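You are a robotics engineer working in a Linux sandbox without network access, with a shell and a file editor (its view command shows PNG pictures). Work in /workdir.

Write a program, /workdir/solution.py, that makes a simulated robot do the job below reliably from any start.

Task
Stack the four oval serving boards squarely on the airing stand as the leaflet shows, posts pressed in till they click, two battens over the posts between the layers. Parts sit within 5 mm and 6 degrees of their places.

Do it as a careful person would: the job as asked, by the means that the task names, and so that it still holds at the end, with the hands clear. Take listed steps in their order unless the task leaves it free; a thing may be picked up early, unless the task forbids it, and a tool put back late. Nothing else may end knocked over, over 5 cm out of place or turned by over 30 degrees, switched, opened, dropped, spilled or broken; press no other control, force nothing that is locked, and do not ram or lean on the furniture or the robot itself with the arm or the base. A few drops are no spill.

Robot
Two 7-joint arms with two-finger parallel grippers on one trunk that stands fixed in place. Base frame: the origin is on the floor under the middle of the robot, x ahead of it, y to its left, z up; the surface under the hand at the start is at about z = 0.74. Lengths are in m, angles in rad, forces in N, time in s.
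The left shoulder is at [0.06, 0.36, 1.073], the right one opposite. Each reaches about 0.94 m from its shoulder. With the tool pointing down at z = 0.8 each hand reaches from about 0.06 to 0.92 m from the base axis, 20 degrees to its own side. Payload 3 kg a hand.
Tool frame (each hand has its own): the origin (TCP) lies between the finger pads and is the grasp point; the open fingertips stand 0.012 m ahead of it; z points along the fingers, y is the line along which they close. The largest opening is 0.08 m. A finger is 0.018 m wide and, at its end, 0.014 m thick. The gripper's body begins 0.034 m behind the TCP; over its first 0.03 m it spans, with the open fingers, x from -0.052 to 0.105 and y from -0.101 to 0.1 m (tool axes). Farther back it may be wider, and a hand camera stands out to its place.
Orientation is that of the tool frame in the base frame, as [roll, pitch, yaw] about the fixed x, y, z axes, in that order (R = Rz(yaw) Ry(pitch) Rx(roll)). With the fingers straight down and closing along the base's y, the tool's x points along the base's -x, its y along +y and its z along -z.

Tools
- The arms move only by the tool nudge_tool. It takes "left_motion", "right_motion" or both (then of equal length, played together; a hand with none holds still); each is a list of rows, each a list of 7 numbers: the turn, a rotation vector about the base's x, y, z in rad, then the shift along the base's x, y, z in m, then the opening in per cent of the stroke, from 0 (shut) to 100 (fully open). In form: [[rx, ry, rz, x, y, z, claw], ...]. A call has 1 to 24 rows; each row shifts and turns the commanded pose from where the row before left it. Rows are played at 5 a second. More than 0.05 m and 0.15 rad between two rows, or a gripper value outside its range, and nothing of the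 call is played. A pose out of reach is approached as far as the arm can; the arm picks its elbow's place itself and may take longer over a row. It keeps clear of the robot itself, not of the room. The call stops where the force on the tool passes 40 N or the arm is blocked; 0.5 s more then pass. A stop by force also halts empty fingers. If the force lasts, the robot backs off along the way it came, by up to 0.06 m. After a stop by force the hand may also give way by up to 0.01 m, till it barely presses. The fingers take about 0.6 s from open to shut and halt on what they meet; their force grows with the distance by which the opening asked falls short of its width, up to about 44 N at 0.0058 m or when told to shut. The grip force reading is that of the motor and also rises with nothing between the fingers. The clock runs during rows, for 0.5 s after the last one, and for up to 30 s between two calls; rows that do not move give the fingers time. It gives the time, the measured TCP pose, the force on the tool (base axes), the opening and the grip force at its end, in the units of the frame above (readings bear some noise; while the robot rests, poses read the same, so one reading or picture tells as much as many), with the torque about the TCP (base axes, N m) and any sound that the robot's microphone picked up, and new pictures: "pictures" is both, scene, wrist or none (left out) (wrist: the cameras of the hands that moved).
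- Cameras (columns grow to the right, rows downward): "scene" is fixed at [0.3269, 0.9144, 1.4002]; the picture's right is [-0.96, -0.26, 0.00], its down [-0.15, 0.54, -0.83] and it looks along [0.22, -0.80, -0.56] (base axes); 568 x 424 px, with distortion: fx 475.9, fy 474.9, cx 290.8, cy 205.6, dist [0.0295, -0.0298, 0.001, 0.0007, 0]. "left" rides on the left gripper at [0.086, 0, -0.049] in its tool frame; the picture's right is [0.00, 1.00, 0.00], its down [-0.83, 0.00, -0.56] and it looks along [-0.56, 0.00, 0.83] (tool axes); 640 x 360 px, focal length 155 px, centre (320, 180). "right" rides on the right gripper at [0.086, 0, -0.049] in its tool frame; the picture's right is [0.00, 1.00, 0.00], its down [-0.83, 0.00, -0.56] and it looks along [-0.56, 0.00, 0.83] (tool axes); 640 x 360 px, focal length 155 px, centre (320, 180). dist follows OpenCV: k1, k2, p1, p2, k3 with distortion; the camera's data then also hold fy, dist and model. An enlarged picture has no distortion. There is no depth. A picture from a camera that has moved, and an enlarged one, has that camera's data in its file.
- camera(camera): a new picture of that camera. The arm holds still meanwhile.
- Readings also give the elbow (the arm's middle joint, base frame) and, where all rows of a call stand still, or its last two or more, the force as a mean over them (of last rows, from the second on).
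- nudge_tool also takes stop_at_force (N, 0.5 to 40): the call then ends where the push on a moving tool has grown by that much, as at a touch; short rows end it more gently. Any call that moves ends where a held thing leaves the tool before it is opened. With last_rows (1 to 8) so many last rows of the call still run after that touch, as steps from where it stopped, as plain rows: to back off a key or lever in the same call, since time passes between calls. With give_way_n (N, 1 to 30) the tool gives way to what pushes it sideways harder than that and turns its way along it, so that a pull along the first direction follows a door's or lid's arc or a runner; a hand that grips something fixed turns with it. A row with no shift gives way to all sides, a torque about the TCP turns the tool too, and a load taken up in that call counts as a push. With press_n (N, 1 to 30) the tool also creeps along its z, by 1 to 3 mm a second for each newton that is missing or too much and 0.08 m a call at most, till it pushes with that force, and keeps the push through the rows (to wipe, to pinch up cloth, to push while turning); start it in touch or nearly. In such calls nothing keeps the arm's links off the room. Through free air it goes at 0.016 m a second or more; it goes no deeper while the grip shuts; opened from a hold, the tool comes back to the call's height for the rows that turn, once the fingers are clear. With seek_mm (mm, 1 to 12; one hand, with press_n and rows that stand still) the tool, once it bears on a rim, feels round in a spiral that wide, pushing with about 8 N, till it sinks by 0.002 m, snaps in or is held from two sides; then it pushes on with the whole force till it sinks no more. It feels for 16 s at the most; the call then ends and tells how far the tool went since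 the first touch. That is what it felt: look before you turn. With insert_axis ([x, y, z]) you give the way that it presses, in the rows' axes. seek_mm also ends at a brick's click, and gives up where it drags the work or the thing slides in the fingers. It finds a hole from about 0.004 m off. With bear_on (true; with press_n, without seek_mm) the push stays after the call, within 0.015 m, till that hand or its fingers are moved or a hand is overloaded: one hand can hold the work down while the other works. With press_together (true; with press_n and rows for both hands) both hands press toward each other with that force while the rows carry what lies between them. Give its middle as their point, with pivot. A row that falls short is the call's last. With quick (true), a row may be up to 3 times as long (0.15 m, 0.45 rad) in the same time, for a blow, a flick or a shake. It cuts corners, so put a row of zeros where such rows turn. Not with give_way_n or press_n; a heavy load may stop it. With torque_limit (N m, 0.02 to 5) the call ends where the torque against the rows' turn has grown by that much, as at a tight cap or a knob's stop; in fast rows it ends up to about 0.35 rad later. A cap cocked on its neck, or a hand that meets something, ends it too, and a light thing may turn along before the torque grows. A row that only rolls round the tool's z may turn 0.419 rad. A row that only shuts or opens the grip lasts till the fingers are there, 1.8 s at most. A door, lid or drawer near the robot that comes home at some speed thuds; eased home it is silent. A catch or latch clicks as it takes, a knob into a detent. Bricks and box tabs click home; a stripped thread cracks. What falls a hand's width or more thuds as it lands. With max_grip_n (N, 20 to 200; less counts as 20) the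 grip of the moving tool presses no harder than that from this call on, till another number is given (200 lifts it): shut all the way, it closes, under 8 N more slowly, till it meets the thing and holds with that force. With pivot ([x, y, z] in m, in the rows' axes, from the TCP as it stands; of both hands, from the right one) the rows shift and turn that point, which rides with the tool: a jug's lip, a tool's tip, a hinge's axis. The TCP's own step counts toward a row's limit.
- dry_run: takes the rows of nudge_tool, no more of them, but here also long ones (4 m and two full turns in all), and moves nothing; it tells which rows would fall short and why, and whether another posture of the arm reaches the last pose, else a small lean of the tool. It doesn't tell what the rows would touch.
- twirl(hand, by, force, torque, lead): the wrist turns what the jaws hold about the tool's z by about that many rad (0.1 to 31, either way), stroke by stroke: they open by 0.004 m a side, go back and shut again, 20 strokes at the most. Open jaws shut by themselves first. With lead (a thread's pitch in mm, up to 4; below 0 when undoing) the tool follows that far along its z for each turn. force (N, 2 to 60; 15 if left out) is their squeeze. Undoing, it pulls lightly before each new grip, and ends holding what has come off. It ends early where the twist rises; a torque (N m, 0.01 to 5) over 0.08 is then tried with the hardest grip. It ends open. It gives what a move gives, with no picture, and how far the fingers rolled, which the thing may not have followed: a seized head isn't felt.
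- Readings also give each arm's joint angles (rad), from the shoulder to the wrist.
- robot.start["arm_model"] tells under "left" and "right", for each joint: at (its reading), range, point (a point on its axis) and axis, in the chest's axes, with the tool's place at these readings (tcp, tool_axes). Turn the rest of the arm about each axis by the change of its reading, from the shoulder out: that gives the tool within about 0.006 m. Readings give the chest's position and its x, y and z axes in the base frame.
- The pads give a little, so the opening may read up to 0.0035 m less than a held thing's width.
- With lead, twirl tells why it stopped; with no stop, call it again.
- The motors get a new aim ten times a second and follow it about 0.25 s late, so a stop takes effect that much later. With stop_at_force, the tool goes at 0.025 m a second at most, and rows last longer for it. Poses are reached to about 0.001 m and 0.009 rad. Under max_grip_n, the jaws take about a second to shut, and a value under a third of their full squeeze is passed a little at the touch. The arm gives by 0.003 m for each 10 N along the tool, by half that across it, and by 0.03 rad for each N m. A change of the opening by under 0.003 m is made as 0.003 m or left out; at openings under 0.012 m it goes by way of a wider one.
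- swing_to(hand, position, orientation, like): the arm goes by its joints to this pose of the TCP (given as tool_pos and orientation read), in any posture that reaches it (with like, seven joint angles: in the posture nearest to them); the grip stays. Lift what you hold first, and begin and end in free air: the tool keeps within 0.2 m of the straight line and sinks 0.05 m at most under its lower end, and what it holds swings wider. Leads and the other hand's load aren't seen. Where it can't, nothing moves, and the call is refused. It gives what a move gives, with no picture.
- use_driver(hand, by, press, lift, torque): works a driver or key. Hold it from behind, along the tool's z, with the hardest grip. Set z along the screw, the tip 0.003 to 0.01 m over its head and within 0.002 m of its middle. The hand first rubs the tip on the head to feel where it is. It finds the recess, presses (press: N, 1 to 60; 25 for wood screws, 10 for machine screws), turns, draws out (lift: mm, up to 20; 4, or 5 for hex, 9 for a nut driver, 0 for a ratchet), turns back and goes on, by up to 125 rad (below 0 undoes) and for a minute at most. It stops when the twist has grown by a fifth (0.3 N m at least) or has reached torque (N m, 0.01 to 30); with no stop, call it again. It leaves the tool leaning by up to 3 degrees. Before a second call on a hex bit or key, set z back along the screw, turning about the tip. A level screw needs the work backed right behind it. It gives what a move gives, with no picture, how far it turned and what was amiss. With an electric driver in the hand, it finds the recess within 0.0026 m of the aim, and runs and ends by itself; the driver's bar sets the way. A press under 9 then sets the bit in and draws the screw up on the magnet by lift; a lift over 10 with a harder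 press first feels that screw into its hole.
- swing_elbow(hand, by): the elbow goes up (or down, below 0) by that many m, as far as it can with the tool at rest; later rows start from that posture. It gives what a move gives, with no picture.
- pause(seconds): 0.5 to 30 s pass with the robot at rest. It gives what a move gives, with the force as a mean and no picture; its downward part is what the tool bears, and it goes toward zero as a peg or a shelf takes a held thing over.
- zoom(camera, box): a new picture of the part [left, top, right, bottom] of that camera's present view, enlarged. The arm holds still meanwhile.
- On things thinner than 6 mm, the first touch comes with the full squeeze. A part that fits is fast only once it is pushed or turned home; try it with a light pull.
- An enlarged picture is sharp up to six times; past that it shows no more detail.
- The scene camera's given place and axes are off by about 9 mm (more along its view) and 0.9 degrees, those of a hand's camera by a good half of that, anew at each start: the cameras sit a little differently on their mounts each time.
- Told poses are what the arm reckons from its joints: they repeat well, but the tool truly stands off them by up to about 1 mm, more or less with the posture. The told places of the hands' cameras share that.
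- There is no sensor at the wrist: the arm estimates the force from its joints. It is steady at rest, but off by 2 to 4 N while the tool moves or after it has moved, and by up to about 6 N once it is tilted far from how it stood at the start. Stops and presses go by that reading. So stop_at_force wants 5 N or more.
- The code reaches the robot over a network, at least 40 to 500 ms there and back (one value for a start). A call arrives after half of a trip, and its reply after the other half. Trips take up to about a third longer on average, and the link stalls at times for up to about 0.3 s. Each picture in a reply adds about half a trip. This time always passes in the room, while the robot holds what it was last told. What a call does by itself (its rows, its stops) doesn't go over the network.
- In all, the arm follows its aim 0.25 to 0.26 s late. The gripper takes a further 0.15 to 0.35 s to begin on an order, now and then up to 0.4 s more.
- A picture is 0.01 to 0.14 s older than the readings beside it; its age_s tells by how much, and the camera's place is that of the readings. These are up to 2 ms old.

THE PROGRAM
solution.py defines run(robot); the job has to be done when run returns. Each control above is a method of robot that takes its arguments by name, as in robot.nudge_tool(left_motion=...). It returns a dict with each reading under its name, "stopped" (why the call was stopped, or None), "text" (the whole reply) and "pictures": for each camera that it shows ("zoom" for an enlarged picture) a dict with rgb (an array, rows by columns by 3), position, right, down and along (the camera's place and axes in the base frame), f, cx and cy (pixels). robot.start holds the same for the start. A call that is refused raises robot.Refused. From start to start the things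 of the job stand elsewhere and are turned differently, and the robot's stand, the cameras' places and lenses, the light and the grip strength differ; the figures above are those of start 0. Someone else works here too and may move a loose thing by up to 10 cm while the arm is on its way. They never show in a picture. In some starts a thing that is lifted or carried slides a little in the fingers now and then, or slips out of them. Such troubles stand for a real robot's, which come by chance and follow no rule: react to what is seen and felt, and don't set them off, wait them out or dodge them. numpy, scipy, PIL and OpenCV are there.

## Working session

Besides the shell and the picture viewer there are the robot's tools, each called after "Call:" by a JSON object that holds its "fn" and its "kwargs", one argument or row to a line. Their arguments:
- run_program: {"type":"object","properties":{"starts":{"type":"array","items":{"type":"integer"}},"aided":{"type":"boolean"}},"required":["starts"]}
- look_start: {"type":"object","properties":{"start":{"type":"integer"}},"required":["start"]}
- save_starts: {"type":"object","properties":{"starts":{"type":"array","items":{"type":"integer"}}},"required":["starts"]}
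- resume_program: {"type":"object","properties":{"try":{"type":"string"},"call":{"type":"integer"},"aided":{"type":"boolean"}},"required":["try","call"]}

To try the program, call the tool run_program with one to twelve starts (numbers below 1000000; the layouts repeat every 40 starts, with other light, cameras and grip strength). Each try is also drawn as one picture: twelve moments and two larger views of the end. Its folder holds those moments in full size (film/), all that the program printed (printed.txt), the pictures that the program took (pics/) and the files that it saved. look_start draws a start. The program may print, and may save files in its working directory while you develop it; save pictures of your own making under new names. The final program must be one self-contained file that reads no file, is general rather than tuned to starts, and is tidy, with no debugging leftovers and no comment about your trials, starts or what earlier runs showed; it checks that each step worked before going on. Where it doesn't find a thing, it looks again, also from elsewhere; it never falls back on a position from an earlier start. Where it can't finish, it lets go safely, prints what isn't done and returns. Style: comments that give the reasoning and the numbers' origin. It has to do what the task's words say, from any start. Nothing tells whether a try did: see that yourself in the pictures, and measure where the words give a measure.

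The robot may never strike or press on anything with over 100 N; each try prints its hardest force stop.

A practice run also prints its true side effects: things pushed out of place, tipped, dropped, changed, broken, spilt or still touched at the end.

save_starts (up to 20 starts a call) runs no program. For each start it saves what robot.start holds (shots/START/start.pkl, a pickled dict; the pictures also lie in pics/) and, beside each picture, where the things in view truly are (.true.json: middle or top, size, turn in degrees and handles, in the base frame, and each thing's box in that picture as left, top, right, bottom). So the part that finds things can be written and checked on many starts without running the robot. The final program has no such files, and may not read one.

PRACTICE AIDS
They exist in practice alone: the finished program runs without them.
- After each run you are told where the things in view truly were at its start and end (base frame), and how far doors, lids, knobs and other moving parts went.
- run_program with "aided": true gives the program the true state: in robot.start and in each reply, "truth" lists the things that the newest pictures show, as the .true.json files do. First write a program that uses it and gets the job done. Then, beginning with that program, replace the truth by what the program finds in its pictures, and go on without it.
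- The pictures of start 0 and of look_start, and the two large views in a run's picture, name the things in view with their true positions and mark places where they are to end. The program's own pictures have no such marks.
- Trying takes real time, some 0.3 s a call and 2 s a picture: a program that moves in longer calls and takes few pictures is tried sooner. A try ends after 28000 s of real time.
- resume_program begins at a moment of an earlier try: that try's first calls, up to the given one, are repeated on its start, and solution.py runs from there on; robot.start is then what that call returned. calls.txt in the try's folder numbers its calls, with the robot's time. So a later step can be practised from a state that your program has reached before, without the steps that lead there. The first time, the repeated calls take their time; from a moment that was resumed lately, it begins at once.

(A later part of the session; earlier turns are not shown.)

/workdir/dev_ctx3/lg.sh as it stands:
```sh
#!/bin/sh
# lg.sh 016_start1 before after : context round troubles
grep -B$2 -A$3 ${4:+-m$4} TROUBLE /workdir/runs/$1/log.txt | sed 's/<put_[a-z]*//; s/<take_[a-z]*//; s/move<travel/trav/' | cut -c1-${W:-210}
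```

```bash
cd /workdir && cat dev/p6_stack.py && sed -n 1,330p dev/p7_job.py
```

```text
# ----------------------------------------------------------------------------
# The stack as far as it is built
# ----------------------------------------------------------------------------
def post_place(k):
    return shift(*CORNERS[k], RAIL_TOP - PEG_LEN)


def board_place(k):
    return shift(z=level(k) + BOARD[2] / 2)


def batten_place(k):
    return flat(HOLE_X if k % 2 else -HOLE_X, 0, 90, level(k // 2 + 1) - BATTEN[2] / 2)


class Stack:
    """Where the stand is and how many parts of each kind are in their places on it."""

    def __init__(self, pose):
        self.pose = pose
        self.posts = self.boards = self.battens = 0

    def middle(self):
        return apply(self.pose, [0, 0, level(self.boards)])

    def shape(self):
        """In the stand's frame, from the bottom up, so that upper parts hide lower ones."""
        shape = list(STAND_SHAPE)
        for layer in range(self.boards):
            shape += placed(board_place(layer), BOARD_SHAPE)
            for k in range(2 * layer, min(self.battens, 2 * layer + 2)):
                shape += placed(batten_place(k), BATTEN_SHAPE)
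        for k in range(self.posts):
            covered = level((self.battens + 1 - k % 2) // 2) - RAIL_TOP
            shape += placed(post_place(k), post_shape(PEG_LEN + covered))
        return shape

    def post_obstacles(self):
        return [(self.pose @ post_place(k), POST_R, POST_R, POST_TOP) for k in range(self.posts)]

    def board_obstacles(self):
        top = TABLE + level(self.boards - 1) + BOARD[2]
        return [(self.pose, *half, top) for half in ((0.112, 0.077), (0.146, 0.06), (0.16, 0.03)) if self.boards]

    def obstacles(self):
        battens = [batten_obstacle(self.pose @ batten_place(k)) for k in range(self.battens)]
        stand = [(self.pose @ shift(*points.mean(0)), *np.ptp(points, axis=0)[:2] / 2, TABLE + points[:, 2].max())
                 for points, _ in STAND_SHAPE]
        return stand + self.post_obstacles() + self.board_obstacles() + battens

    def refit(self, eye, view, in_front=(), top_board=True):
        """Measure the stand's place anew, since it may have been moved. Under 30 per cent of the
        outline on an edge is what chance gives; the stand is then searched for in a whole picture."""
        shape = [(points, colour if top_board or colour != "dark" else None) for points, colour in self.shape()]

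        def fit(view, guess):
            spread = [0.003, 0.003, 0, 0, 0, 0.02]
            pose, share = fit_shape([view], shape, guess, spread, [0.006, 0.004, 0.003], in_front)
            return share, fit_shape([view], shape, pose, spread, [0.0015], in_front)[0]

        share, pose = fit(view, self.pose)
        if share < 0.4:
            view = eye.look()
            share, pose = max((share, pose), fit(view, search_shape(view, self.shape(), self.pose)), key=lambda f: f[0])
        if share < 0.3:
            raise Trouble("the stand is not to be seen")
        self.pose = pose


def loose_post_obstacles(posts):
    """Standing or leaning posts, with 4 mm to spare; a lying one would only roll aside."""
    return [(shift(*point), POST_R + 0.004, POST_R + 0.004, point[2] + 0.004)
            for pose in posts if tilt(pose) < FALLEN for point in post_axis(pose)]


def batten_points(pose):
    return apply(pose, box(np.linspace(-1, 1, 27), (-1, 0, 1), (0,)) * BATTEN / 2)


def batten_obstacle(pose):
    return pose, BATTEN[0] / 2, BATTEN[1] / 2, pose[2, 3] + BATTEN[2] / 2


def rack_obstacles(boards):
    return [(pose @ turn("x", -90), half, BOARD[2] / 2, RACK_MIDDLE + top)
            for pose in boards for half, top in ((0.112, 0.077), (0.146, 0.06), (0.16, 0.03))]


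# ----------------------------------------------------------------------------
# The job
# ----------------------------------------------------------------------------
POST_GRIP = 0.141                   # above the peg's end: the fingers take the top 30 mm, the palm clears the top
BATTEN_GRIP = 0.045                 # off the middle, so that the high end of the camera's stalk comes over a post
LAY_TILT = 22                       # leaves room for the lower finger to open
LAY_YAW = 2.5                       # drawing that finger out turns the board by about this
TURNING = [0.55, 0.36, 1.17]        # where a board is turned flat, 12 cm over the rack and the posts
TRIES = 8
# Where a finger can push a laid board, in the board's quadrant, and the rim's outward direction there.
FLANKS = [([BOARD[0] / 2, 0], [1, 0]), ([0, BOARD[1] / 2], [0, 1])]
SHOULDERS = [([0.128, 0.0575], [0.35, 0.937])]


class Job:
    def __init__(self, robot):
        readings = dict(robot.start)
        self.left, self.right = self.arms = [Arm(robot, side, readings) for side in ("left", "right")]
        self.eyes = {arm: Eye(arm, readings["pictures"][arm.side]) for arm in self.arms}
        self.stack = self.working = None
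        self.expected = []          # where the next posts, later the next boards, were last seen
        self.rack = []              # the boards that are left, as obstacles
        self.cleared = []           # free places on the table: battens have been taken from them
        self.laid_out = []          # where a fallen post has been laid
        self.blocked = []           # grips at which the hand met something
        self.carrier = None         # the arm that holds a part
        self.held = self.source = self.width = None     # that part in the tool frame, where it lay, its width
        self.upright = None         # how to swing a board back on edge: the hand's pose after, before, its joints before
        self.flip = 0               # which way round the held batten is to lie

    # Handling any part

    def use(self, arm):
        """One arm works at a time."""
        for other in self.arms:
            if other is not arm:
                other.park()
        self.working = arm
        return arm, self.eyes[arm]

    def feel_down(self, arm, goal, grip):
        """Gently, since not everything on the table is known; a grip that proves blocked is remembered."""
        if arm.feel(goal, step=0.003) > 0.003:
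            self.blocked.append(grip)
            raise Trouble("the hand met something on the way down")

    def close_on(self, arm, grip, part, width, way=UP):
        """The last 35 mm go straight down to the part."""
        self.feel_down(arm, shift(*0.035 * way) @ grip, grip)
        self.feel_down(arm, grip, grip)
        gap = arm.gap
        arm.grip(0)
        if not arm.holds(width):
            arm.grip(gap)
            raise Trouble("the grip missed")
        self.carrier, self.held, self.source, self.width = arm, inv(arm.pose) @ part, part, width

    def see_held(self, views, shape, spread, reaches):
        """Measure the held part's place anew; tells how far it has slid (m) and turned (degrees) in the fingers."""
        arm = self.carrier
        if not arm.holds(self.width):
            raise Trouble("a part has slipped out")
        pivot = arm.pose @ self.held
        pivot[:3, 3] = arm.pose[:3, 3]
        local = inv(pivot) @ arm.pose @ self.held
        pose, share = fit_shape(views, placed(local, shape), pivot, spread, reaches)
        if share < 0.3:
            raise BadGrip("a part is not to be seen in the fingers")
        self.held = inv(arm.pose) @ pose @ local
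        spin, way = between(pivot, pose)
        return norm(way), np.degrees(norm(spin))

    def let_go(self, gap):
        self.carrier.grip(gap)
        self.carrier = self.upright = None

    def put_down(self, place):
        """Set the held part down at a place, as far as it goes, and take the hand away."""
        arm, goal = self.carrier, place @ inv(self.held)
        if self.upright:
            arm.move(at_height(arm.aim, TURNING[2]), self.upright[0], step=0.02)
            if not arm.swing(*self.upright[1:]):
                raise Trouble("the arm finds no way to turn a board back on edge")
            self.upright = None
        if norm((goal - arm.aim)[:2, 3]) > 0.004:
            arm.travel(shift(z=0.075) @ goal, HIGH, step=0.03)
        arm.feel(shift(z=-0.002) @ goal)
        self.let_go(self.width + 0.012)
        arm.rise(CRUISE)

    def roomiest(self, options, obstacles, also=np.eye(4)):
        """Of some (pose, gap), the one that an arm reaches with most room round its hand, also when
        the pose is moved as given; that arm is made ready."""
        def room(T, gap):
            return min(clearance(apply(pose, hand_points(gap)), obstacles + self.rack) for pose in (T, also @ T))

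        rated = [(min(room(T, gap), 0.015), arm, T, gap)
                 for arm in sorted(self.arms, key=lambda arm: arm is not self.working) for T, gap in options
                 if arm.can_take(T, at_height(T, CRUISE))]
        most, arm, T, gap = max(rated, key=lambda option: option[0], default=(0,) * 4)
        if most < 0.003:
            raise Trouble("there is no room for the hand")
        return self.use(arm)[0], T, gap

    # Getting to know the scene

    def find_stand(self):
        arm, eye = self.use(self.left)
        for y in (0.15, 0.0, 0.3):
            eye.go_over([0.6, y, TABLE], 0.4)
            view = eye.look()
            eye.learn_grey(view)
            pose = find_stand(view)
            if pose is not None:
                eye.calibrate([pose], SOCKETS, SOCKET)
                middle = apply(pose, [0, 0, RAIL_TOP])
                arm.park()
                eye.go_over(middle, 0.3)
                pose = find_stand(eye.look(around(middle, 0.17)))
            if pose is not None:
                # Of the two equal ways round, the one whose -y side the left hand comes to best.
                self.stack = Stack(pose @ turn("z", 180 * (abs(wrap(direction(pose[:, 1]) - 40)) > 90)))
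                return
        raise Trouble("the stand was not found")

    def calibrate_right_camera(self):
        arm, eye = self.use(self.right)
        _, battens = self.look_for_battens(eye)
        eye.calibrate(battens, BATTEN_HOLES, BATTEN_HOLE)
        arm.park()

    # Posts

    def look_for_posts(self, eye):
        """The loose posts; those that lean come first, as they may rest against the others. They are sought
        behind the stand, then all round it, and more steeply for one that lies behind something."""
        fixed = [self.stack.pose @ post_place(k) for k in range(self.stack.posts)]
        places = [(apply(self.stack.pose, [0, 0, 0.07]) + [x, y, 0], lean) for x, y, lean in (
            (0.18, 0.03, 20), (0.18, 0.15, 20), (0.18, -0.08, 20), (0.13, 0.15, 5), (0.13, -0.08, 5), (-0.08, 0.15, 5), (-0.08, -0.1, 5))]
        for target, lean in [(pose[:3, 3], 10) for pose in self.laid_out] + places:
            views = []
            for heading in (50, 17, -17, -50) if lean == 20 else (80, 25, -25, -80):
                eye.arm.travel(eye.arm.within_reach(eye.aimed(target, heading, lean, 0.34)))
                views.append(eye.look(around(target, 0.17, 0.07, 0.1)))
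            posts = sorted(find_posts(views, target, fixed), key=lambda pose: (-tilt(pose), -pose[1, 3]))
            if posts:
                return posts
            self.laid_out = []
        raise Trouble("no post was found")

    def post_grips(self, arm, post, others, leans, places=(POST_GRIP,)):
        """Grips with room round the hand, the best first, as (turn about the post's axis, hand in the frame
        so turned). The fingertips can take a lying post up to 11 mm above its axis."""
        obstacles = self.stack.obstacles() + self.rack + loose_post_obstacles(others) + [(np.eye(4), 2, 2, TABLE)]
        turns = sorted(range(0, 360, 15), key=lambda by: abs(wrap(heading_of(post @ turn("z", by)) - arm.bearing(post[:3, 3]))))
        for raised, lean, along, by in product((0, 0.004, 0.008, 0.011), leans, places, turns):
            frame = post @ turn("z", by)
            grip = shift(z=raised) @ frame @ hand_down([0, 0, along], 0, lean)
            tried = any(apart(grip, other) < 0.04 and norm(between(grip, other)[0]) < 0.2 for other in self.blocked)
            if (tilt(grip) > 125 and not tried and arm.can_take(grip, shift(z=0.06) @ grip)
                    and min(clearance(arm.outside(shift(z=z) @ grip, 0.024), obstacles) for z in (0, 0.03)) > 0.001):
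                yield by, inv(frame) @ grip

    def take_post(self):
        """With the most upright grip that also reaches the socket; beyond 50 degrees the camera loses sight of the peg."""
        arm, eye = self.use(self.left)
        posts = self.expected or self.look_for_posts(eye)
        socket = self.stack.pose @ post_place(self.stack.posts)
        socket = flat(*socket[:2, 3], arm.bearing(socket[:3, 3]), socket[2, 3] + 0.05)
        for k, post in enumerate(posts):
            self.expected = posts[:k] + posts[k + 1:]
            laid_out = any(apart(post, spot) < 0.15 for spot in self.laid_out)
            if tilt(post) < FALLEN or laid_out:
                for by, local in self.post_grips(arm, post, self.expected, (15, 25, 35, 50)):
                    if arm.can_take(socket @ local):
                        return self.lift_post(arm, post @ turn("z", by), local)
            if not laid_out and self.lay_out_post(arm, post, self.expected):
                self.expected = []
                return self.take_post()
        raise Trouble("no post can be taken")

    def lay_out_post(self, arm, post, others):
        """A fallen post is taken any way it can be and laid along the table's edge, where there is room
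        to see which end is its peg and to lean the hand for a proper grip. Tells whether that was done."""
        self.rack = self.rack or rack_obstacles(self.look_for_boards(self.eyes[arm]))
        middle = flat(TABLE_EDGE + 0.05, self.stack.pose[1, 3], 0, TABLE + POST_R)
        for by, local in self.post_grips(arm, post, others, (90, 75, 105, 60, 120), (0.08, 0.11, 0.05, 0.14, 0.025)):
            for way in (90, -90):
                spot = middle @ turn("z", way) @ turn("y", 90) @ shift(z=-POST_LEN / 2) @ turn("z", by)
                if by % 180 == 0 and arm.can_take(spot @ local):
                    self.lift_post(arm, post @ turn("z", by), local)
                    self.put_down(spot)
                    self.laid_out = [middle]
                    return True
        return False

    def lift_post(self, arm, post, local):
        closing = (post @ local)[:3, 1]
        way = UP - closing * closing[2]         # down between the open fingers, however the post leans
        above = shift(*0.06 * way) @ post @ local
        arm.travel(at_height(above, max(above[2, 3], CRUISE - 0.05)), gap=0.024 if tilt(post) > FALLEN else 0.03)
        self.feel_down(arm, above, post @ local)
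        view = self.eyes[arm].look(post_axis(post)[:, None] + around([0, 0, 0], 0.025))
        post, share = fit_post([view], post, [0.005 if tilt(post) < FALLEN else 0, 0.005, 0, 0, 0, 0])
        if share < 0.4:
            raise Trouble("a post is no longer where it was")
        self.close_on(arm, post @ local, post, 2 * POST_R, way)
        # The jaws close further once a post has slid to its tapered top; its peg is then still in the holder.
        full = arm.opening
        arm.move(shift(*0.026 * way) @ arm.aim, step=0.01)
        if arm.opening < full - 0.0007:
            raise BadGrip("a post has slid in the fingers")

    def put_post(self):
        arm, eye = self.use(self.left)

        def socket():
            return apply(self.stack.pose, SOCKETS[self.stack.posts])

        def over(back, up):
            return flat(*hole[:2], arm.bearing(hole), hole[2] + up) @ shift(x=back) @ inv(self.held)

        def see_peg():
            """The peg stands on the rail, so its height is known and a picture tells the rest."""
            self.held = inv(arm.pose) @ at_height(arm.pose @ self.held, hole[2])
            views = [eye.look(), eye.look(around(hole, 0.02, above=0.02))]
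            self.see_held(views, POST_SHAPE, [0.002, 0.001, 0, 0.01, 0.05, 0], [0.012, 0.005, 0.002, 0.001])
            return views[1]

        hole = socket()
        arm.travel(arm.within_reach(hand_down([*hole[:2], HIGH], arm.bearing(hole), 15)), HIGH)
        self.stack.refit(eye, eye.look(around(self.stack.middle(), 0.15)), placed(arm.pose @ self.held, POST_SHAPE))
        hole = socket()

        # Set the peg on the rail just behind its socket. That tells how far the post may have slid,
        # and the two show in one picture, so the camera's errors cancel.
        arm.travel(over(0.012, 0.035), HIGH)
        if not arm.feel(over(0.012, -0.02), force=6):
            raise Trouble("the peg does not meet the rail")
        hole = hole_middle(see_peg(), hole, SOCKET_D)
        if hole is None:
            raise Trouble("the socket is not to be seen")
        for _ in range(6):
            arm.move(shift(z=0.005) @ arm.aim, step=0.01)
            arm.move(over(0, 0.004), step=0.01)
            arm.trim(self.held[:3, 3], hole + 0.003 * UP)
            arm.feel(shift(z=-0.01) @ arm.aim, force=6)
            if (arm.pose @ self.held)[2, 3] < hole[2] - 0.004:
                break
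            see_peg()
        else:
            raise Trouble("a peg does not find its socket")

        # A push fit takes up to 25 N. The way allows for a post that gives in the fingers till its
        # top meets the palm (34 mm), and for the arm's own give of 3 mm for each 10 N.
        arm.heard = ""
        for force in (30, 38):
            if "snap" not in arm.heard:
                arm.run([at_height(arm.aim, POST_TOP - 0.044)], 0.002, stop_at_force=force)
        if "snap" not in arm.heard:
            raise Trouble("a post does not click")
        self.let_go(0.04)
        self.stack.posts += 1
        arm.move(at_height(arm.aim, CRUISE))

    # Boards

    def look_for_boards(self, eye):
        for y in self.stack.pose[1, 3] + np.array([0.36, 0.28, 0.44]):
            views = []
            for x in (0.56, 0.72):
                eye.go_over([x, y, RACK_MIDDLE], 0.36)
                views.append(eye.look())
            boards = find_boards(views)
            if boards:
                return boards
        raise Trouble("no board was found")

    def board_end(self):
        """Which way the hand leans along the board. The wrist lays a board only with the fingers well
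        off the arm's own plane; a stand that is turned far to the left takes the mirrored grip."""
        return -1 if direction(self.stack.pose[:, 1]) > 45 else 1

    def board_grip(self, arm, board):
        """The hand's pose and the board's once it is gripped: 28 mm off the middle, so that the camera's
        stalk passes outside a post. A far board is leant a little toward the robot, as the rack allows."""
        end = self.board_end()
        local = inv(board) @ hand_down(apply(board, [0.028 * end, 0.06, 0]), direction(-end * board[:, 0]), -20 if end > 0 else -25)
        for tip in (0, 3, 6, 9):
            leaning = board @ shift(y=-BOARD[1] / 2) @ turn("x", tip) @ shift(y=BOARD[1] / 2)
            if arm.slack(shift(z=0.075) @ leaning @ local) > 0.004:
                return leaning @ local, leaning
        raise Trouble("a board is out of reach")

    def see_board(self):
        """The hand clears the posts as long as the board has not slid by more than 10 mm or 10 degrees."""
        slid, turned = self.see_held([self.eyes[self.left].look()], BOARD_SHAPE, [0.002, 0.008, 0.0003, 0.002, 0.002, 0.15],
                                     [0.012, 0.012, 0.008, 0.005, 0.0025, 0.0015])
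        if slid > 0.01 or turned > 10:
            raise BadGrip("a board has slid in the fingers")

    def take_board(self):
        arm, eye = self.use(self.left)
        board = (self.expected or self.look_for_boards(eye))[0]
        heading = heading_of(self.board_grip(arm, board)[0])
        arm.travel(arm.within_reach(eye.aimed(board[:3, 3], heading, -19, 0.26)), gap=0.036)
        board, share = fit_board_on_edge(eye.look(), board)
        if share < 0.3:
            raise Trouble("a board is no longer where it was")
        self.expected = [board @ shift(z=-k * RACK_PITCH) for k in range(1, LAYERS - self.stack.boards)]
        self.rack = rack_obstacles(self.expected)
        grip, leaning = self.board_grip(arm, board)
        # The far finger has to come down behind the board as it stands; it draws the board over as it shuts.
        leant = apart(board @ shift(y=0.06), leaning @ shift(y=0.06))
        arm.move(shift(z=0.075) @ grip, gaps=[0.036 + 2 * leant])
        self.close_on(arm, grip, leaning, BOARD[2])
        arm.move(shift(z=0.075) @ grip, step=0.015)
        self.see_board()

    def put_board(self):
        arm, eye = self.use(self.left)
        # A board lands within about 4 mm. If the rack leaves no room to push it back from that end, it is
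        # laid a little toward the other.
        aside = 0.003 * (clearance(apply(self.stack.pose, [[-BOARD[0] / 2, 0, 0]]), self.rack) < 0.07)
        # The far edge comes down on the support, the near one stays raised. The large face looks
        # at the robot in the rack; a turn of the forearm brings it up.
        tilted = (self.stack.pose @ turn("z", -LAY_YAW * self.board_end()) @ shift(aside, 0.06, level(self.stack.boards))
                  @ turn("x", -LAY_TILT) @ shift(0, -0.06, BOARD[2] / 2) @ turn("z", 180))
```

```bash
cd /workdir && sed -n 330,640p dev/p7_job.py; cat dev/dbg.py; cat dev/mk.sh; cat dev/lg.sh; cat dev/off.py
```

```text
                  @ turn("x", -LAY_TILT) @ shift(0, -0.06, BOARD[2] / 2) @ turn("z", 180))
        over = at_height(tilted @ inv(self.held), TURNING[2])
        if not self.upright:
            arm.rise(HIGH)
            arm.move(shift(*(TURNING - arm.aim[:3, 3])) @ arm.aim, step=0.03)
            before, posture = (arm.aim, arm.joints), [0.6, -0.1, 0, 2.2, -1.7, 0.9, 0.6 if self.board_end() > 0 else -2.4]
            # The arm may find no swing to a pose with its wrist nearly straight; it then turns the rest by rows.
            if not any(arm.swing(swivel(over, by), posture) for by in (0, 30, 45, -30)):
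                raise Trouble("the arm finds no way to turn a board flat")
            self.upright = arm.aim, *before
        arm.move(over)
        self.see_board()
        goal = tilted @ inv(self.held)
        arm.move(at_height(goal, 1.02), step=0.02)
        if arm.feel(shift(z=-0.005) @ goal, step=0.004) > 0.012:
            raise BadGrip("a board does not go down between the posts")
        # The board sinks with the lower finger as the jaws open slowly, and slides off it as the hand draws back.
        arm.run([arm.aim] * 6, 0.01, gaps=[0.02, 0.03, 0.04, 0.05, 0.065, STROKE])
        self.carrier = self.upright = None
        self.stack.boards += 1
        back = -arm.aim[:3, 2] * [1, 1, 0] / np.cos(np.radians(LAY_TILT))
        arm.feel(shift(*0.04 * back) @ arm.aim, force=10, step=0.004)
        out = shift(*0.03 * back + 0.015 * UP) @ arm.aim
        arm.move(out, step=0.01)
        arm.move(at_height(out, 1.12))
        arm.park()

    def see_top_board(self):
        """The top board's place, and how it lies off that."""
        arm, eye = self.use(self.left)
        eye.go_over(self.stack.middle(), 0.27)
        view = eye.look(around(self.stack.middle(), 0.19))
        self.stack.refit(eye, view, top_board=False)
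        place = self.stack.pose @ board_place(self.stack.boards - 1)
        pose, share = fit_shape([view], BOARD_SHAPE, place, [0.01, 0.01, 0.001, 0.005, 0.005, 0.05],
                                [0.03, 0.02, 0.01, 0.005, 0.002], placed(self.stack.pose, self.stack.shape()[-4:]))
        if share < 0.5:
            raise Trouble("a board does not lie flat between the posts")
        return place, inv(place) @ pose

    def square_board(self):
        """Push the top board by its rim till it is well within 5 mm and 6 degrees. What a push leaves
        over is the difference between the arm's and the camera's idea of a place; the next allows for it."""
        bias, pushed = np.zeros(3), None
        for pushes in range(9):
            place, off = self.see_top_board()
            miss, yaw = norm(off[:2, 3]), abs(direction(off[:, 0]))
            if miss < (0.002 if pushes < 4 else 0.003) and yaw < (3 if pushes < 4 else 4):
                return

            def excess(spot):
                return (apply(off, spot[0]) - spot[0]) @ spot[1]

            if pushed is not None:
                bias += np.clip(excess(pushed), -0.003, 0.003) * pushed[1]
            spots = [(np.array([*np.multiply(point, signs), 0.008]), np.array([*np.multiply(out, signs), 0]))
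                     for point, out in (SHOULDERS if yaw > 3 else FLANKS) for signs in product((1, -1), repeat=2)]
            for point, out in sorted(spots, key=excess, reverse=True):
                distance = excess((point, out))
                if distance > 0.0012 and self.push(apply(place, point - bias), -place[:3, :3] @ out, distance + norm(bias)):
                    pushed = None if yaw > 3 else (point, out)
                    break
            else:
                break
        if miss > 0.0045 or yaw > 5:
            raise Trouble("a board cannot be set square")

    def push(self, point, inward, distance):
        """Push the top board's rim in to a point with the outside of a finger; tells whether there was room."""
        options = []
        for (by, gap), lean in product(((0, 0), (180, 0), (90, 0), (-90, 0), (90, STROKE), (-90, STROKE)), (0, -20, 20)):
            T = hand_down(point, direction(inward) + by, lean)
            tips = apply(T, box((-0.009, 0.009), (-gap / 2 - 0.014, gap / 2 + 0.014), (0, 0.012)))
            options.append((shift(*-inward * ((tips - point) @ inward).max()) @ T, gap))
        back = shift(*-(distance + 0.006) * inward)
        try:
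            arm, goal, gap = self.roomiest(options, self.stack.post_obstacles(), also=back)
        except Trouble:
            return False
        arm.travel(shift(z=0.035) @ back @ goal, gap=gap)
        if arm.feel(back @ goal, step=0.003) < 0.003:
            arm.feel(goal, force=12)
            arm.move(back @ goal, step=0.01)
        arm.rise(CRUISE)
        return True

    # Battens

    def look_for_battens(self, eye):
        for x, y in [0, self.stack.pose[1, 3]] + np.array([[0.62, -0.27], [0.5, -0.35], [0.7, -0.35], [0.5, -0.15]]):
            eye.go_over([x, y, TABLE], 0.4)
            view = eye.look(around([x, y, TABLE], 0.27))
            eye.learn_grey(view)
            battens = find_battens(view)
            if battens:
                return view, battens
        raise Trouble("no batten was found")

    def next_batten(self):
        """The nearest batten and the others. The gripper's body reaches 0.1 m over a batten's side,
        where the leaflet leans away from it, so it needs 76 mm to the leaflet's foot."""
        view, (batten, *others) = self.look_for_battens(self.use(self.right)[1])
        if room_behind(view, batten) < 0.076:
            self.rake(batten)
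            view, (batten, *others) = self.look_for_battens(self.use(self.right)[1])
        return batten, others

    def look_again(self, arm, batten):
        pose, share = fit_batten(self.eyes[arm].look(), batten)
        if share < 0.4 or apart(pose, batten) > 0.004:
            raise Trouble("a batten is no longer where it was")
        return pose

    def rake(self, batten):
        """Draw a batten toward the robot with the fingertips, away from the leaflet."""
        away = flat(*batten[:2, 3], wrap(direction(batten[:2, 1]), 180))
        arm, behind, gap = self.roomiest([(away @ hand_down([0.0255, 0, 0.0215], 0, lean), 0.04) for lean in (12, 20, 28)],
                                         self.stack.obstacles())
        arm.travel(shift(z=0.06) @ behind, gap=gap)
        behind = shift(*(self.look_again(arm, batten) - batten)[:3, 3]) @ behind
        arm.move(shift(z=0.03) @ behind)
        if arm.feel(behind, step=0.003) < 0.006:
            arm.feel(shift(*-0.058 * away[:3, 0]) @ arm.aim, force=10, step=0.005)
        arm.rise(CRUISE)

    def room_at(self, batten, local, others):
        """The room round a hand at a batten on the table, and the gap that gives most. Other things, up to
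        0.18 m tall, may stand 3 cm beyond the batten's right end."""
        beyond = batten @ shift(x=0.184 * np.sign(-batten[1, 0]))
        obstacles = self.stack.obstacles() + [batten_obstacle(pose) for pose in others] + [(beyond, 0.05, 0.1, TABLE + 0.18)]
        return max((min(clearance(apply(batten @ local, hand_points(gap)), obstacles), (gap - BATTEN[1]) / 2), gap)
                   for gap in (0.03, 0.034, 0.04))

    def batten_plans(self, batten, others, goal, offsets=(BATTEN_GRIP,)):
        """Ways to carry a batten to a goal, as (arm, hand in the batten's frame, gap, turn at the goal). Best
        are those with room, then those that lean the camera up, since they go lowest on the posts."""
        plans = []
        for offset, end, lean in product(offsets, (0, 180), (-20, 0, 15)):
            local = turn("z", end) @ hand_down([-offset, 0, 0.009], 0, lean)
            room, gap = self.room_at(batten, local, others)
            for arm, flip in product(self.arms, (0, 180)):
                here, there = batten @ local, goal @ turn("z", flip) @ local
                if room > 0.001 and arm.can_take(here, shift(z=0.1) @ here, there, at_height(there, CRUISE)):
                    plans.append((-min(room, 0.005) + abs(lean + 20) * 2e-5, (arm, local, gap, flip)))
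        return [plan for _, plan in sorted(plans, key=lambda rated: rated[0])]

    def take_batten(self):
        place = self.stack.pose @ batten_place(self.stack.battens)
        batten, others = self.next_batten()
        if not self.batten_plans(batten, others, place):
            self.bring_nearer(batten, others, place)
            batten, others = self.next_batten()
        plans = self.batten_plans(batten, others, place)
        if not plans:
            raise Trouble("a batten cannot be taken")
        self.lift_batten(batten, *plans[0])

    def bring_nearer(self, batten, others, place):
        """No arm reaches both the batten and its place: lay it where an earlier one lay."""
        for spot in self.cleared:
            free = clearance(batten_points(spot), self.stack.obstacles() + [batten_obstacle(pose) for pose in others]) > 0.01
            if free and self.batten_plans(spot, others, place):
                for arm, local, gap, flip in self.batten_plans(batten, others, spot, (0, 0.03, -0.03)):
                    if self.room_at(spot @ turn("z", flip), local, others)[0] > 0.006:
                        self.lift_batten(batten, arm, local, gap, flip)
                        self.put_down(spot @ turn("z", flip))
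                        return

    def see_batten(self):
        view = self.eyes[self.carrier].look()
        _, turned = self.see_held([view], BATTEN_SHAPE, [0.003, 0.0005, 0.003, 0.003, 0.08, 0.004],
                                  [0.015, 0.01, 0.005, 0.0025, 0.0015])
        if turned > 8:
            raise BadGrip("a batten has slid in the fingers")
        return view

    def lift_batten(self, batten, arm, local, gap, flip):
        self.use(arm)
        arm.travel(shift(z=0.06) @ batten @ local, gap=gap)
        batten = self.look_again(arm, batten)
        self.close_on(arm, batten @ local, batten, BATTEN[1])
        self.flip = flip
        # Its end may lie under the boards' overhang; it is then drawn out lengthwise first.
        for slide in (0, 0.01, -0.01, 0.02, -0.02, 0.03, -0.03):
            if clearance(batten_points(batten @ shift(x=slide)), self.stack.board_obstacles()) > 0.004:
                break
        self.source = batten @ shift(x=slide)
        out = shift(*slide * batten[:3, 0] + 0.006 * UP) @ arm.aim
        arm.move(shift(z=0.006) @ arm.aim, out, shift(z=0.06) @ out, step=0.01)
        self.see_batten()
        self.cleared.append(self.source)

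    def put_batten(self):
        arm, eye = self.use(self.carrier)

        def at(underside):
            place = self.stack.pose @ batten_place(self.stack.battens) @ turn("z", self.flip)
            return at_height(place, underside + BATTEN[2] / 2) @ inv(self.held)

        # Halfway between the rail and the stand's middle the camera sees both the batten and the stack.
        inward = self.stack.middle() - at(POST_TOP)[:3, 3]
        arm.travel(arm.within_reach(shift(*0.5 * inward[:2]) @ at(POST_TOP + 0.06)))
        view = self.see_batten()
        self.stack.refit(eye, view, placed(arm.pose @ self.held, BATTEN_SHAPE))
        arm.move(at(POST_TOP + 0.03), at(POST_TOP + 0.008), step=0.02)
        arm.trim(self.held[:3, 3], (at(POST_TOP + 0.006) @ self.held)[:3, 3])
        if arm.feel(shift(z=-0.028) @ arm.aim) > 0.008:
            raise Trouble("a batten does not go over its posts")
        # Down to the board, or as far as the hand clears the posts' tops; it slides the rest.
        rest = TABLE + level(self.stack.battens // 2) + BOARD[2]
        obstacles = self.stack.post_obstacles() + self.rack
        low = next((z for z in np.arange(rest + 0.001, POST_TOP - 0.022, 0.002)
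                    if clearance(apply(at(z), hand_points(0.04)), obstacles) > 0.004), POST_TOP - 0.022)
        arm.feel(at_height(arm.aim, at(low)[2, 3]), force=15, step=0.005)
        self.let_go(0.04)
        self.stack.battens += 1
        arm.move(at_height(arm.aim, CRUISE), step=0.03)

    def seat_batten(self):
        """A batten may stick as it slides down. The fingertips press on its middle and feel its height."""
        place = self.stack.pose @ batten_place(self.stack.battens - 1) @ shift(z=BATTEN[2] / 2 + 0.012)
        options = [(place @ hand_down([0, 0, 0], by, lean), 0) for lean in (0, 15) for by in (45, -45, 135, -135)]
        arm, touch, gap = self.roomiest(options, self.stack.post_obstacles())
        arm.travel(at_height(touch, CRUISE), gap=gap)
        arm.move(at_height(touch, min(touch[2, 3] + 0.06, POST_TOP + 0.02)))
        arm.feel(shift(z=-0.008) @ touch, force=10, step=0.003)
        high = arm.pose[2, 3] - touch[2, 3]
        arm.rise(CRUISE)
        if abs(high) > 0.003:
            raise Trouble("a batten does not lie on its board")

    # The whole

    def steps(self):
        """The leaflet's order."""
        numbers = count(1)
        yield "finding the stand", self.find_stand
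        for k in range(len(CORNERS)):
            yield f"post {k + 1}", partial(self.add, next(numbers), self.take_post, self.put_post)
        yield "finding the battens", self.calibrate_right_camera
        for layer in range(LAYERS):
            yield f"board {layer + 1}", partial(self.add, next(numbers), self.take_board, self.put_board)
            yield f"squaring board {layer + 1}", self.square_board
            for k in range(2 * layer, min(2 * layer + 2, 2 * LAYERS - 2)):
                yield f"batten {k + 1}", partial(self.add, next(numbers), self.take_batten, self.put_batten)
                yield f"seating batten {k + 1}", self.seat_batten

    def add(self, number, take, put):
        """Add the part of this number to the stack, going on from wherever an earlier attempt broke off."""
        if self.stack.posts + self.stack.boards + self.stack.battens < number:
            if self.carrier is None:
                take()
            put()

    def recover(self, put_back):
        """Back to a state that a step can start from: the hands up, and a part either held well or not at all."""
        if self.carrier:
            self.carrier.grip(0)
            if self.carrier.opening < 0.003:
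                self.carrier = self.upright = None
            elif put_back or not self.carrier.holds(self.width):
                self.put_down(self.source)
        for arm in self.arms:
            if arm.pose[2, 3] < CRUISE - 0.005:
                arm.feel(at_height(arm.pose, CRUISE), force=15, step=0.01)
            if arm is not self.carrier:
                arm.park()

    def attempt(self, name, step):
        """Tells whether the step was done."""
        trouble = None
        for _ in range(TRIES):
            try:
                if trouble:
                    self.expected = []
                    self.recover(put_back=isinstance(trouble, BadGrip))
                step()
                return True
            except Trouble as error:
                trouble = error
                print(f"{name}: {trouble}")
        return False


def run(robot):
    job = Job(robot)
    steps = job.steps()
    for name, step in steps:
        if not job.attempt(name, step):
            print("Not done:", ", ".join([name] + [later for later, _ in steps]))
            break
    job.attempt("clearing the hands", lambda: job.recover(put_back=True))


import pickle as _pk, sys as _sys, time as _time, traceback as _tb
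from PIL import Image as _Im
np.set_printoptions(precision=4, suppress=True, linewidth=200)
_log = open('log.txt', 'a')
_n = [0]
def log(*a, **k):
    print(*a, file=_log, flush=True, **k)
def _who(k=2):
    f = _sys._getframe(k); names = []
    while f and len(names) < 3 and f.f_code.co_name not in ('step', 'attempt'):
        if f.f_code.co_name not in ('run', '<lambda>', '_logged'): names.append(f.f_code.co_name)
        f = f.f_back
    return '<'.join(names)
def _truth(r):
    return [(t['name'], t['centre'], t['yaw'], t['tilt']) for t in r.get('truth', [])]
_play = Arm.play
def _logged(self, rows, **o):
    r = _play(self, rows, **o)
    known = ('left_', 'right_', 'chest', 'time_s', 'left joints allow', 'right joints allow')
    extra = [l for l in r['text'].split('\n') if not l.startswith(known)]
    extra = [l.replace("the force on the tool changed by as much as was asked; the commanded pose now lies on the row's line, as far along as the tool got", 'touch') for l in extra]
    s = self.side
    log(f"{r['time_s']:.1f}", s[0], len(rows), _who(), *o.values(), 'p', r[s + '_tool_pos'], 'F', r[s + '_ft_force'], 'op', r[s + '_opening'],
        'q', np.round(r[s + '_joint angles'], 1).tolist(), extra or '')
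    return r
Arm.play = _logged
_swing = Arm.swing
def _swung(self, goal, posture):
    try:
        return _swing(self, goal, posture)
    finally:
        r = self.readings; s = self.side
        log(f"{r['time_s']:.1f}", s[0], 'SWING', _who(), 'p', r[s + '_tool_pos'], 'miss %.1f' % (apart(self.pose, goal) * 1000), 'op', r[s + '_opening'], 'q', np.round(r[s + '_joint angles'], 1).tolist(),
            [l for l in r['text'].split('\n') if not l.startswith(('left_', 'right_', 'chest', 'time_s', 'left joints allow', 'right joints allow'))] or '')
Arm.swing = _swung
_look = Eye.look
def _looked(self, points=None):
    v = _look(self, points); _n[0] += 1; v.number = _n[0]
    _pk.dump(dict(v.__dict__, rgb=None, side=self.arm.side), open(f'v{_n[0]:03d}.pkl', 'wb'))
    _Im.fromarray(v.rgb).save(f'v{_n[0]:03d}.png')
    log('   LOOK', _n[0], self.arm.side, _who(), 'zoom %.1f' % (v.f / self.f))
    return v
Eye.look = _looked
_fit = fit_shape
_fits = []
def fit_shape(views, shape, guess, spread, reaches, in_front=()):
    pose, share = _fit(views, shape, guess, spread, reaches, in_front)
    d = inv(guess) @ pose
    _fits.append(dict(views=[v.number for v in views], shape=shape, guess=guess, spread=spread, reaches=reaches, in_front=in_front, pose=pose, share=share))
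    log('   FIT', len(_fits) - 1, [v.number for v in views], _who(), 'share %.2f' % share, 'd', np.round(d[:3, 3] * 1000, 1), np.round(Rotation.from_matrix(d[:3, :3]).as_rotvec(degrees=True), 1),
        'at', pose[:3, 3], '%.1f' % direction(pose[:, 0]))
    return pose, share
_attempt = Job.attempt
def _attempted(self, name, step):
    log('STEP', name)
    return _attempt(self, name, step)
Job.attempt = _attempted
_init = Trouble.__init__
def _tinit(self, *a):
    log('TROUBLE', *a, _who()); Exception.__init__(self, *a)
Trouble.__init__ = _tinit
_fm = fit_mount
def fit_mount(s, *a):
    m = _fm(s, *a); log('   MOUNT', m[0] * 1000, m[1], [len(h) for _, h in s]); return m
_run = run
def run(robot):
    try:
        _run(robot)
    finally:
        _pk.dump(_fits, open('fits.pkl', 'wb'))
#!/bin/sh
# experiment build: library + debug hooks + one experiment
cd /workdir; cat dev/p[0-9]_*.py dev/dbg.py "$@" > solution.py; python3 -m py_compile solution.py
#!/bin/sh
# lg.sh 016_start1 before after [max] [pattern]: context round troubles
grep -B$2 -A$3 ${4:+-m$4} "TROUBLE.*$5" /workdir/runs/$1/log.txt | sed 's/<put_[a-z]*//; s/<take_[a-z]*//; s/move<travel/trav/; s/<add//' | if [ -z "$Q" ]; then sed 's/ q \[[^]]*\]//'; else cat; fi | cut -c1-${W:-200}
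import pickle,glob,json,sys,time,types
for _p in sorted(glob.glob('/workdir/dev/p[0-9]_*.py')): exec(compile(open(_p).read(),_p,'exec'))
from PIL import Image
np.set_printoptions(precision=4,suppress=True,linewidth=200)
def load(f):
    v=View.__new__(View); v.fingers=[]; d=pickle.load(open(f,'rb')); d.pop('tones',0); d.pop('balanced',0); v.__dict__.update(d); v.size=np.array([640,360]); return v
def draw(v,shape,k=1,gamma=1):
    im=cv2.resize((255*(v.rgb/255.)**gamma).astype(np.uint8),None,fx=k,fy=k,interpolation=cv2.INTER_CUBIC)
    P,N,C=outline(v,shape+v.fingers)
    for u in v.project(P): cv2.circle(im,tuple(np.round((u+.5)*k-.5).astype(int)),0 if k==1 else 1,(0,255,0),-1)
    return im
def show(ims,n,f='/tmp/a.png'):
    H=max(i.shape[0] for i in ims); W=max(i.shape[1] for i in ims)
    m=np.zeros((H*((len(ims)+n-1)//n),W*n,3),np.uint8)
    for k,i in enumerate(ims): m[k//n*H:k//n*H+i.shape[0],k%n*W:k%n*W+i.shape[1]]=i if i.ndim==3 else i[...,None]
    Image.fromarray(m).save(f)
def start(s): return pickle.load(open(f'/workdir/shots/{s}/start.pkl','rb'))
def start_view(s,side):
    S=start(s); e=Eye(Arm(None,side,S),S['pictures'][side]); v=View(S['pictures'][side],e); e.learn_grey(v); return v
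def truth(s):
    T={}
    for c in ['scene','left','right']:
        for t in json.load(open(f'/workdir/shots/{s}/pics/000_{c}.true.json'))['things']: T[(t['name'],tuple(t['centre']))]=t
    o={}
    for k in sorted(T): o.setdefault(k[0],[]).append(T[k])
    return o
exec(open('/workdir/dev/chain.py').read())
def rundir(n): return glob.glob("/workdir/runs/%03d_start%s" % (int(str(n).split(".")[0]), (str(n).split(".")+["*"])[1]))[0]
def view(n,k):
    v=load(f'{rundir(n)}/v{k:03d}.pkl'); v.rgb=np.asarray(Image.open(f'{rundir(n)}/v{k:03d}.png')); return v
def fits(n): return pickle.load(open(rundir(n)+'/fits.pkl','rb'))
def fit_image(n,f,which=-1):
    v=view(n,f['views'][which]); return draw(v,placed(f['pose'],f['shape'])+hiders(f['in_front']),gamma=.8)
```

```bash
cd /workdir && for d in runs/02[126]_*; do if [ -s $d/printed.txt ]; then echo "== $d"; sort $d/printed.txt | uniq -c | sort -rn | head -8; fi; done; ls runs | tail -5; ls runs/026_start4 | grep -v '^v' 
```

```text
== runs/021_start11
      6 post 3: no post was found
      1 post 1: the left arm was stopped on its way
      1 Not done: post 3, post 4, finding the battens, board 1, squaring board 1, batten 1, seating batten 1, batten 2, seating batten 2, board 2, squaring board 2, batten 3, seating batten 3, batten 4, seating batten 4, board 3, squaring board 3, batten 5, seating batten 5, batten 6, seating batten 6, board 4, squaring board 4
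== runs/021_start12
      1 batten 1: a batten is no longer where it was
== runs/021_start15
      1 post 4: the left arm was stopped on its way
== runs/021_start3
      2 board 4: a board has slid in the fingers
      1 batten 5: a batten is no longer where it was
== runs/021_start5
      6 post 4: the left arm was stopped on its way
      6 clearing the hands: the left arm was stopped on its way
      1 Not done: post 4, finding the battens, board 1, squaring board 1, batten 1, seating batten 1, batten 2, seating batten 2, board 2, squaring board 2, batten 3, seating batten 3, batten 4, seating batten 4, board 3, squaring board 3, batten 5, seating batten 5, batten 6, seating batten 6, board 4, squaring board 4
== runs/021_start6
      1 board 1: a board does not go down between the posts
      1 batten 2: the right arm was stopped on its way
== runs/021_start7
      1 finding the stand: the left camera sees too few holes to be calibrated on
== runs/022_start17
      6 post 3: a post is no longer where it was
      5 post 1: a post is no longer where it was
      2 post 2: a post is no longer where it was
      1 Not done: post 3, post 4, finding the battens, board 1, squaring board 1, batten 1, seating batten 1, batten 2, seating batten 2, board 2, squaring board 2, batten 3, seating batten 3, batten 4, seating batten 4, board 3, squaring board 3, batten 5, seating batten 5, batten 6, seating batten 6, board 4, squaring board 4
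== runs/022_start18
      2 batten 5: the right arm was stopped on its way
== runs/022_start20
      1 board 3: a board is no longer where it was
      1 batten 4: a batten is no longer where it was
== runs/022_start21
      1 batten 5: the right arm was stopped on its way
== runs/022_start23
      6 squaring board 1: there is no room for the hand
      1 Not done: squaring board 1, batten 1, seating batten 1, batten 2, seating batten 2, board 2, squaring board 2, batten 3, seating batten 3, batten 4, seating batten 4, board 3, squaring board 3, batten 5, seating batten 5, batten 6, seating batten 6, board 4, squaring board 4
== runs/022_start25
      2 board 2: a part is not to be seen in the fingers
      2 board 2: a board has slid in the fingers
      1 post 4: a post is no longer where it was
      1 board 2: the fingers met something on the way down
      1 board 2: a board does not go down between the posts
      1 batten 1: the left arm was stopped on its way
      1 Not done: board 2, squaring board 2, batten 3, seating batten 3, batten 4, seating batten 4, board 3, squaring board 3, batten 5, seating batten 5, batten 6, seating batten 6, board 4, squaring board 4
== runs/022_start5
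      1 batten 5: the fingers met something on the way down
== runs/026_start26
      1 batten 3: the right arm was stopped on its way
== runs/026_start29
      2 batten 4: the right arm was stopped on its way
== runs/026_start31
      8 batten 6: no batten was found
      1 batten 4: the right arm was stopped on its way
      1 Not done: batten 6, seating batten 6, board 4, squaring board 4
== runs/026_start32
      1 post 3: a post has slid in the fingers
== runs/026_start36
      1 batten 5: the grip missed
== runs/026_start39
      1 batten 2: the right arm was stopped on its way
      1 batten 1: a batten does not go over its posts
== runs/026_start4
      8 batten 6: a batten is no longer where it was
      1 batten 3: the left arm was stopped on its way
      1 Not done: batten 6, seating batten 6, board 4, squaring board 4
026_start36
026_start37
026_start38
026_start39
026_start4
calls.txt
film
film.png
fits.pkl
log.txt
pics
printed.txt
solution.py
```

```bash
cd /workdir && cat dev/e22.py dev/e23.py; W=220 sh dev/lg.sh 026_start4 14 6 1; echo; W=220 sh dev/lg.sh 026_start31 12 4 1
```

```text
def run(robot):
    job=Job(robot); job.attempt('stand',job.find_stand)
    arm,eye=job.use(job.left)
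    rng=np.random.default_rng(int(abs(arm.readings['right_tool_pos'][0])*1e4))
    scenes=[]
    def posts():
        r=robot.camera(camera='scene')
        return [t for t in r['truth'] if t['name']=='corner post']
    def views():
        target=np.array([job.stack.pose[0,3]+.17,job.stack.pose[1,3],TABLE+.07]); vs=[]; seen={}
        for by in (75,25,-25,-75):
            arm.travel(arm.within_reach(eye.aimed(target,by+arm.bearing(target)*.5,20,.34)),gap=.08)
            vs.append(eye.look(around(target,.17,.07,.1)).number)
            for t in robot.camera(camera='left')['truth']:
                if t['name']=='corner post': seen[tuple(t['centre'])]=t
        arm.park()
        for t in posts(): seen[tuple(t['centre'])]=t
        scenes.append(dict(views=vs,posts=list(seen.values()),stand=job.stack.pose,placed=job.stack.posts))
        _pk.dump(scenes,open('scenes.pkl','wb'))
        return sorted([flat(*t['centre'][:2],0,POST_FOOT) for t in seen.values() if t['tilt']<3 and abs(t['centre'][2]-.826)<.003],key=lambda p:rng.random())
    job.expected=views()
    first=rng.integers(0,2)
    for k in range(4):
        if not job.expected: break
        try:
            job.take_post()
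            if k<first:
                job.put_post(); continue
            z=rng.uniform(.97,1.09)
            arm.move(arm.within_reach(at_height(arm.aim,z)))
            if rng.random()<.25: arm.move(shift(*rng.uniform(-.08,0,1),*rng.uniform(-.05,.05,1))@at_height(arm.aim,HIGH))
            job.let_go(.03); arm.rise(HIGH)
        except Trouble as e: print(e); job.recover(True)
        job.expected=views()
# drops posts on purpose, then lets the real steps recover; posts only
def run(robot):
    job=Job(robot)
    arm=job.left
    rng=np.random.default_rng(int(abs(arm.readings['right_tool_pos'][0])*1e4)+SEED)
    drops=[1]
    put=job.put_post
    def put_post():
        if drops[0] and job.stack.posts>=first:
            drops[0]-=1
            arm.move(arm.within_reach(at_height(arm.aim,rng.uniform(1.0,1.09))))
            if rng.random()<.6:
                arm.rise(HIGH); hole=apply(job.stack.pose,SOCKETS[job.stack.posts])
                arm.move(shift(*(hole-arm.aim[:3,3])[:2]*rng.uniform(.1,.8))@arm.aim)
            else: arm.move(arm.within_reach(shift(*rng.uniform(-.004,.004,2))@arm.aim))
            log('DROP'); job.let_go(.03); raise Trouble('dropped on purpose')
        put()
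    first=rng.integers(0,4)
    job.put_post=put_post
    for name,step in job.steps():
        if name.startswith('finding the bat'): break
        if not job.attempt(name,step): print('FAILED',name); break
    job.attempt("clearing the hands", lambda: job.recover(put_back=True))
    _pk.dump(_fits, open('fits.pkl', 'wb'))
SEED=0
   FIT 83 [57] fit_batten<find_battens<look_for_battens share 1.00 d [0.1 0.2 0. ] [ 0.   0.  -0.5] at [ 0.6357 -0.1585  0.75  ] -87.3
   FIT 84 [57] fit_batten<find_battens<look_for_battens share 0.54 d [ 0.8 -0.3  0. ] [ 0.   0.  -0.3] at [ 0.7428 -0.1691  0.75  ] -92.9
564.4 r 1 move<rise<park p [0.6618, -0.1969, 1.0903] F [-2.6, -0.5, 0.0] op 0.0 
567.4 r SWING park<use<lift_batten p [0.38, -0.4797, 1.1204] miss 0.5 op 0.0 
572.6 l 20 trav<lift_batten p [0.6337, -0.1132, 0.8182] F [0.8, 1.2, 0.8] op 0.04 
   LOOK 58 left look_again<lift_batten zoom 1.0
   FIT 85 [58] fit_batten<look_again<lift_batten share 1.00 d [-0.2  0.1  0. ] [ 0.   0.  -0.1] at [ 0.6357 -0.1583  0.75  ] -87.4
576.1 l 9 feel<feel_down<close_on 7 p [0.6334, -0.1134, 0.7934] F [1.0, 0.6, 2.8] op 0.04 
579.4 l 12 feel<feel_down<close_on 7 p [0.6337, -0.1131, 0.758] F [1.2, 0.7, 2.7] op 0.04 
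581.2 l 2 grip<close_on<lift_batten p [0.6337, -0.1135, 0.7588] F [1.9, -0.1, 2.5] op 0.0255 
583.7 l 8 move<lift_batten p [0.6336, -0.1132, 0.8243] F [0.6, 0.6, -1.2] op 0.0255 
   LOOK 59 left see_batten<lift_batten zoom 1.0
   FIT 86 [59] see_held<see_batten<lift_batten share 1.00 d [0.6 0.6 0. ] [ 0.   0.9 -0.3] at [ 0.6342 -0.1137  0.8243] -87.7
587.5 l 14 trav p [0.5614, 0.1017, 1.0014] F [2.0, 0.2, 0.1] op 0.0 ['stopped in row 11 (left hand): the held thing left the tool; the commanded pose is now the measured one']
TROUBLE the left arm was stopped on its way trav
588.8 l 2 grip<recover p [0.5615, 0.1018, 1.0013] F [1.2, 0.1, -0.3] op 0.0 
590.3 l 3 move<rise<park p [0.5612, 0.1019, 1.0908] F [0.9, 0.4, -1.1] op 0.0 
592.9 l SWING park<recover p [0.3801, 0.4798, 1.1197] miss 0.4 op 0.0 
596.5 r 12 trav<go_over p [0.6618, -0.1966, 1.0655] F [-1.7, 0.9, 0.3] op 0.0 
   LOOK 60 right look_for_battens<next_batten zoom 1.4
   FIT 87 [60] fit_batten<find_battens<look_for_battens share 0.54 d [-0.1  0.5  0. ] [0.  0.  0.1] at [ 0.7939 -0.1207  0.75  ] -89.3

   LOOK 68 right look_for_battens<next_batten zoom 1.4
   FIT 108 [68] fit_batten<find_battens<look_for_battens share 1.00 d [-0.3 -1.1  0. ] [ 0.   0.  -0.4] at [ 0.6731 -0.1209  0.75  ] 93.5
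   FIT 109 [68] fit_batten<find_battens<look_for_battens share 0.55 d [-0.4  0.7  0. ] [0.  0.  0.1] at [ 0.7971 -0.1578  0.75  ] -91.2
   FIT 110 [68] fit_batten<find_battens<look_for_battens share 0.56 d [0.4 1.2 0. ] [0.  0.  0.3] at [ 0.7325 -0.0973  0.75  ] -85.8
675.5 r 24 trav<lift_batten p [0.6769, -0.166, 0.8618] F [0.4, 2.2, -1.3] op 0.0386 
676.4 r 1 trav<lift_batten p [0.6771, -0.1668, 0.8201] F [-0.6, 1.6, 0.1] op 0.0386 
   LOOK 69 right look_again<lift_batten zoom 1.0
   FIT 111 [69] fit_batten<look_again<lift_batten share 1.00 d [-0.7  1.6  0. ] [0.  0.  0.1] at [ 0.6716 -0.1217  0.75  ] 93.6
679.2 r 9 feel<feel_down<close_on 7 p [0.675, -0.1673, 0.794] F [0.6, 1.4, 0.2] op 0.0386 
682.3 r 12 feel<feel_down<close_on 7 p [0.6749, -0.1675, 0.7588] F [0.3, 0.6, -0.4] op 0.0386 
683.7 r 2 grip<close_on<lift_batten p [0.675, -0.1677, 0.7587] F [0.3, 0.4, -0.6] op 0.0254 
686.2 r 8 move<lift_batten p [0.6751, -0.1683, 0.8247] F [0.7, 1.3, -3.0] op 0.0 ['stopped in row 8 (right hand): the held thing left the tool; the commanded pose is now the measured one']
TROUBLE the right arm was stopped on its way move<lift_batten
687.2 r 2 grip<recover p [0.675, -0.1682, 0.8245] F [0.7, 1.4, -2.9] op 0.0 
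694.5 r 17 feel<recover 15 p [0.6751, -0.1677, 0.9897] F [0.7, 1.3, -3.6] op 0.0 
695.8 r 3 move<rise<park p [0.675, -0.1684, 1.0895] F [0.3, 0.9, -2.0] op 0.0 
698.5 r SWING park<recover p [0.3799, -0.4801, 1.1199] miss 0.2 op 0.0 
```

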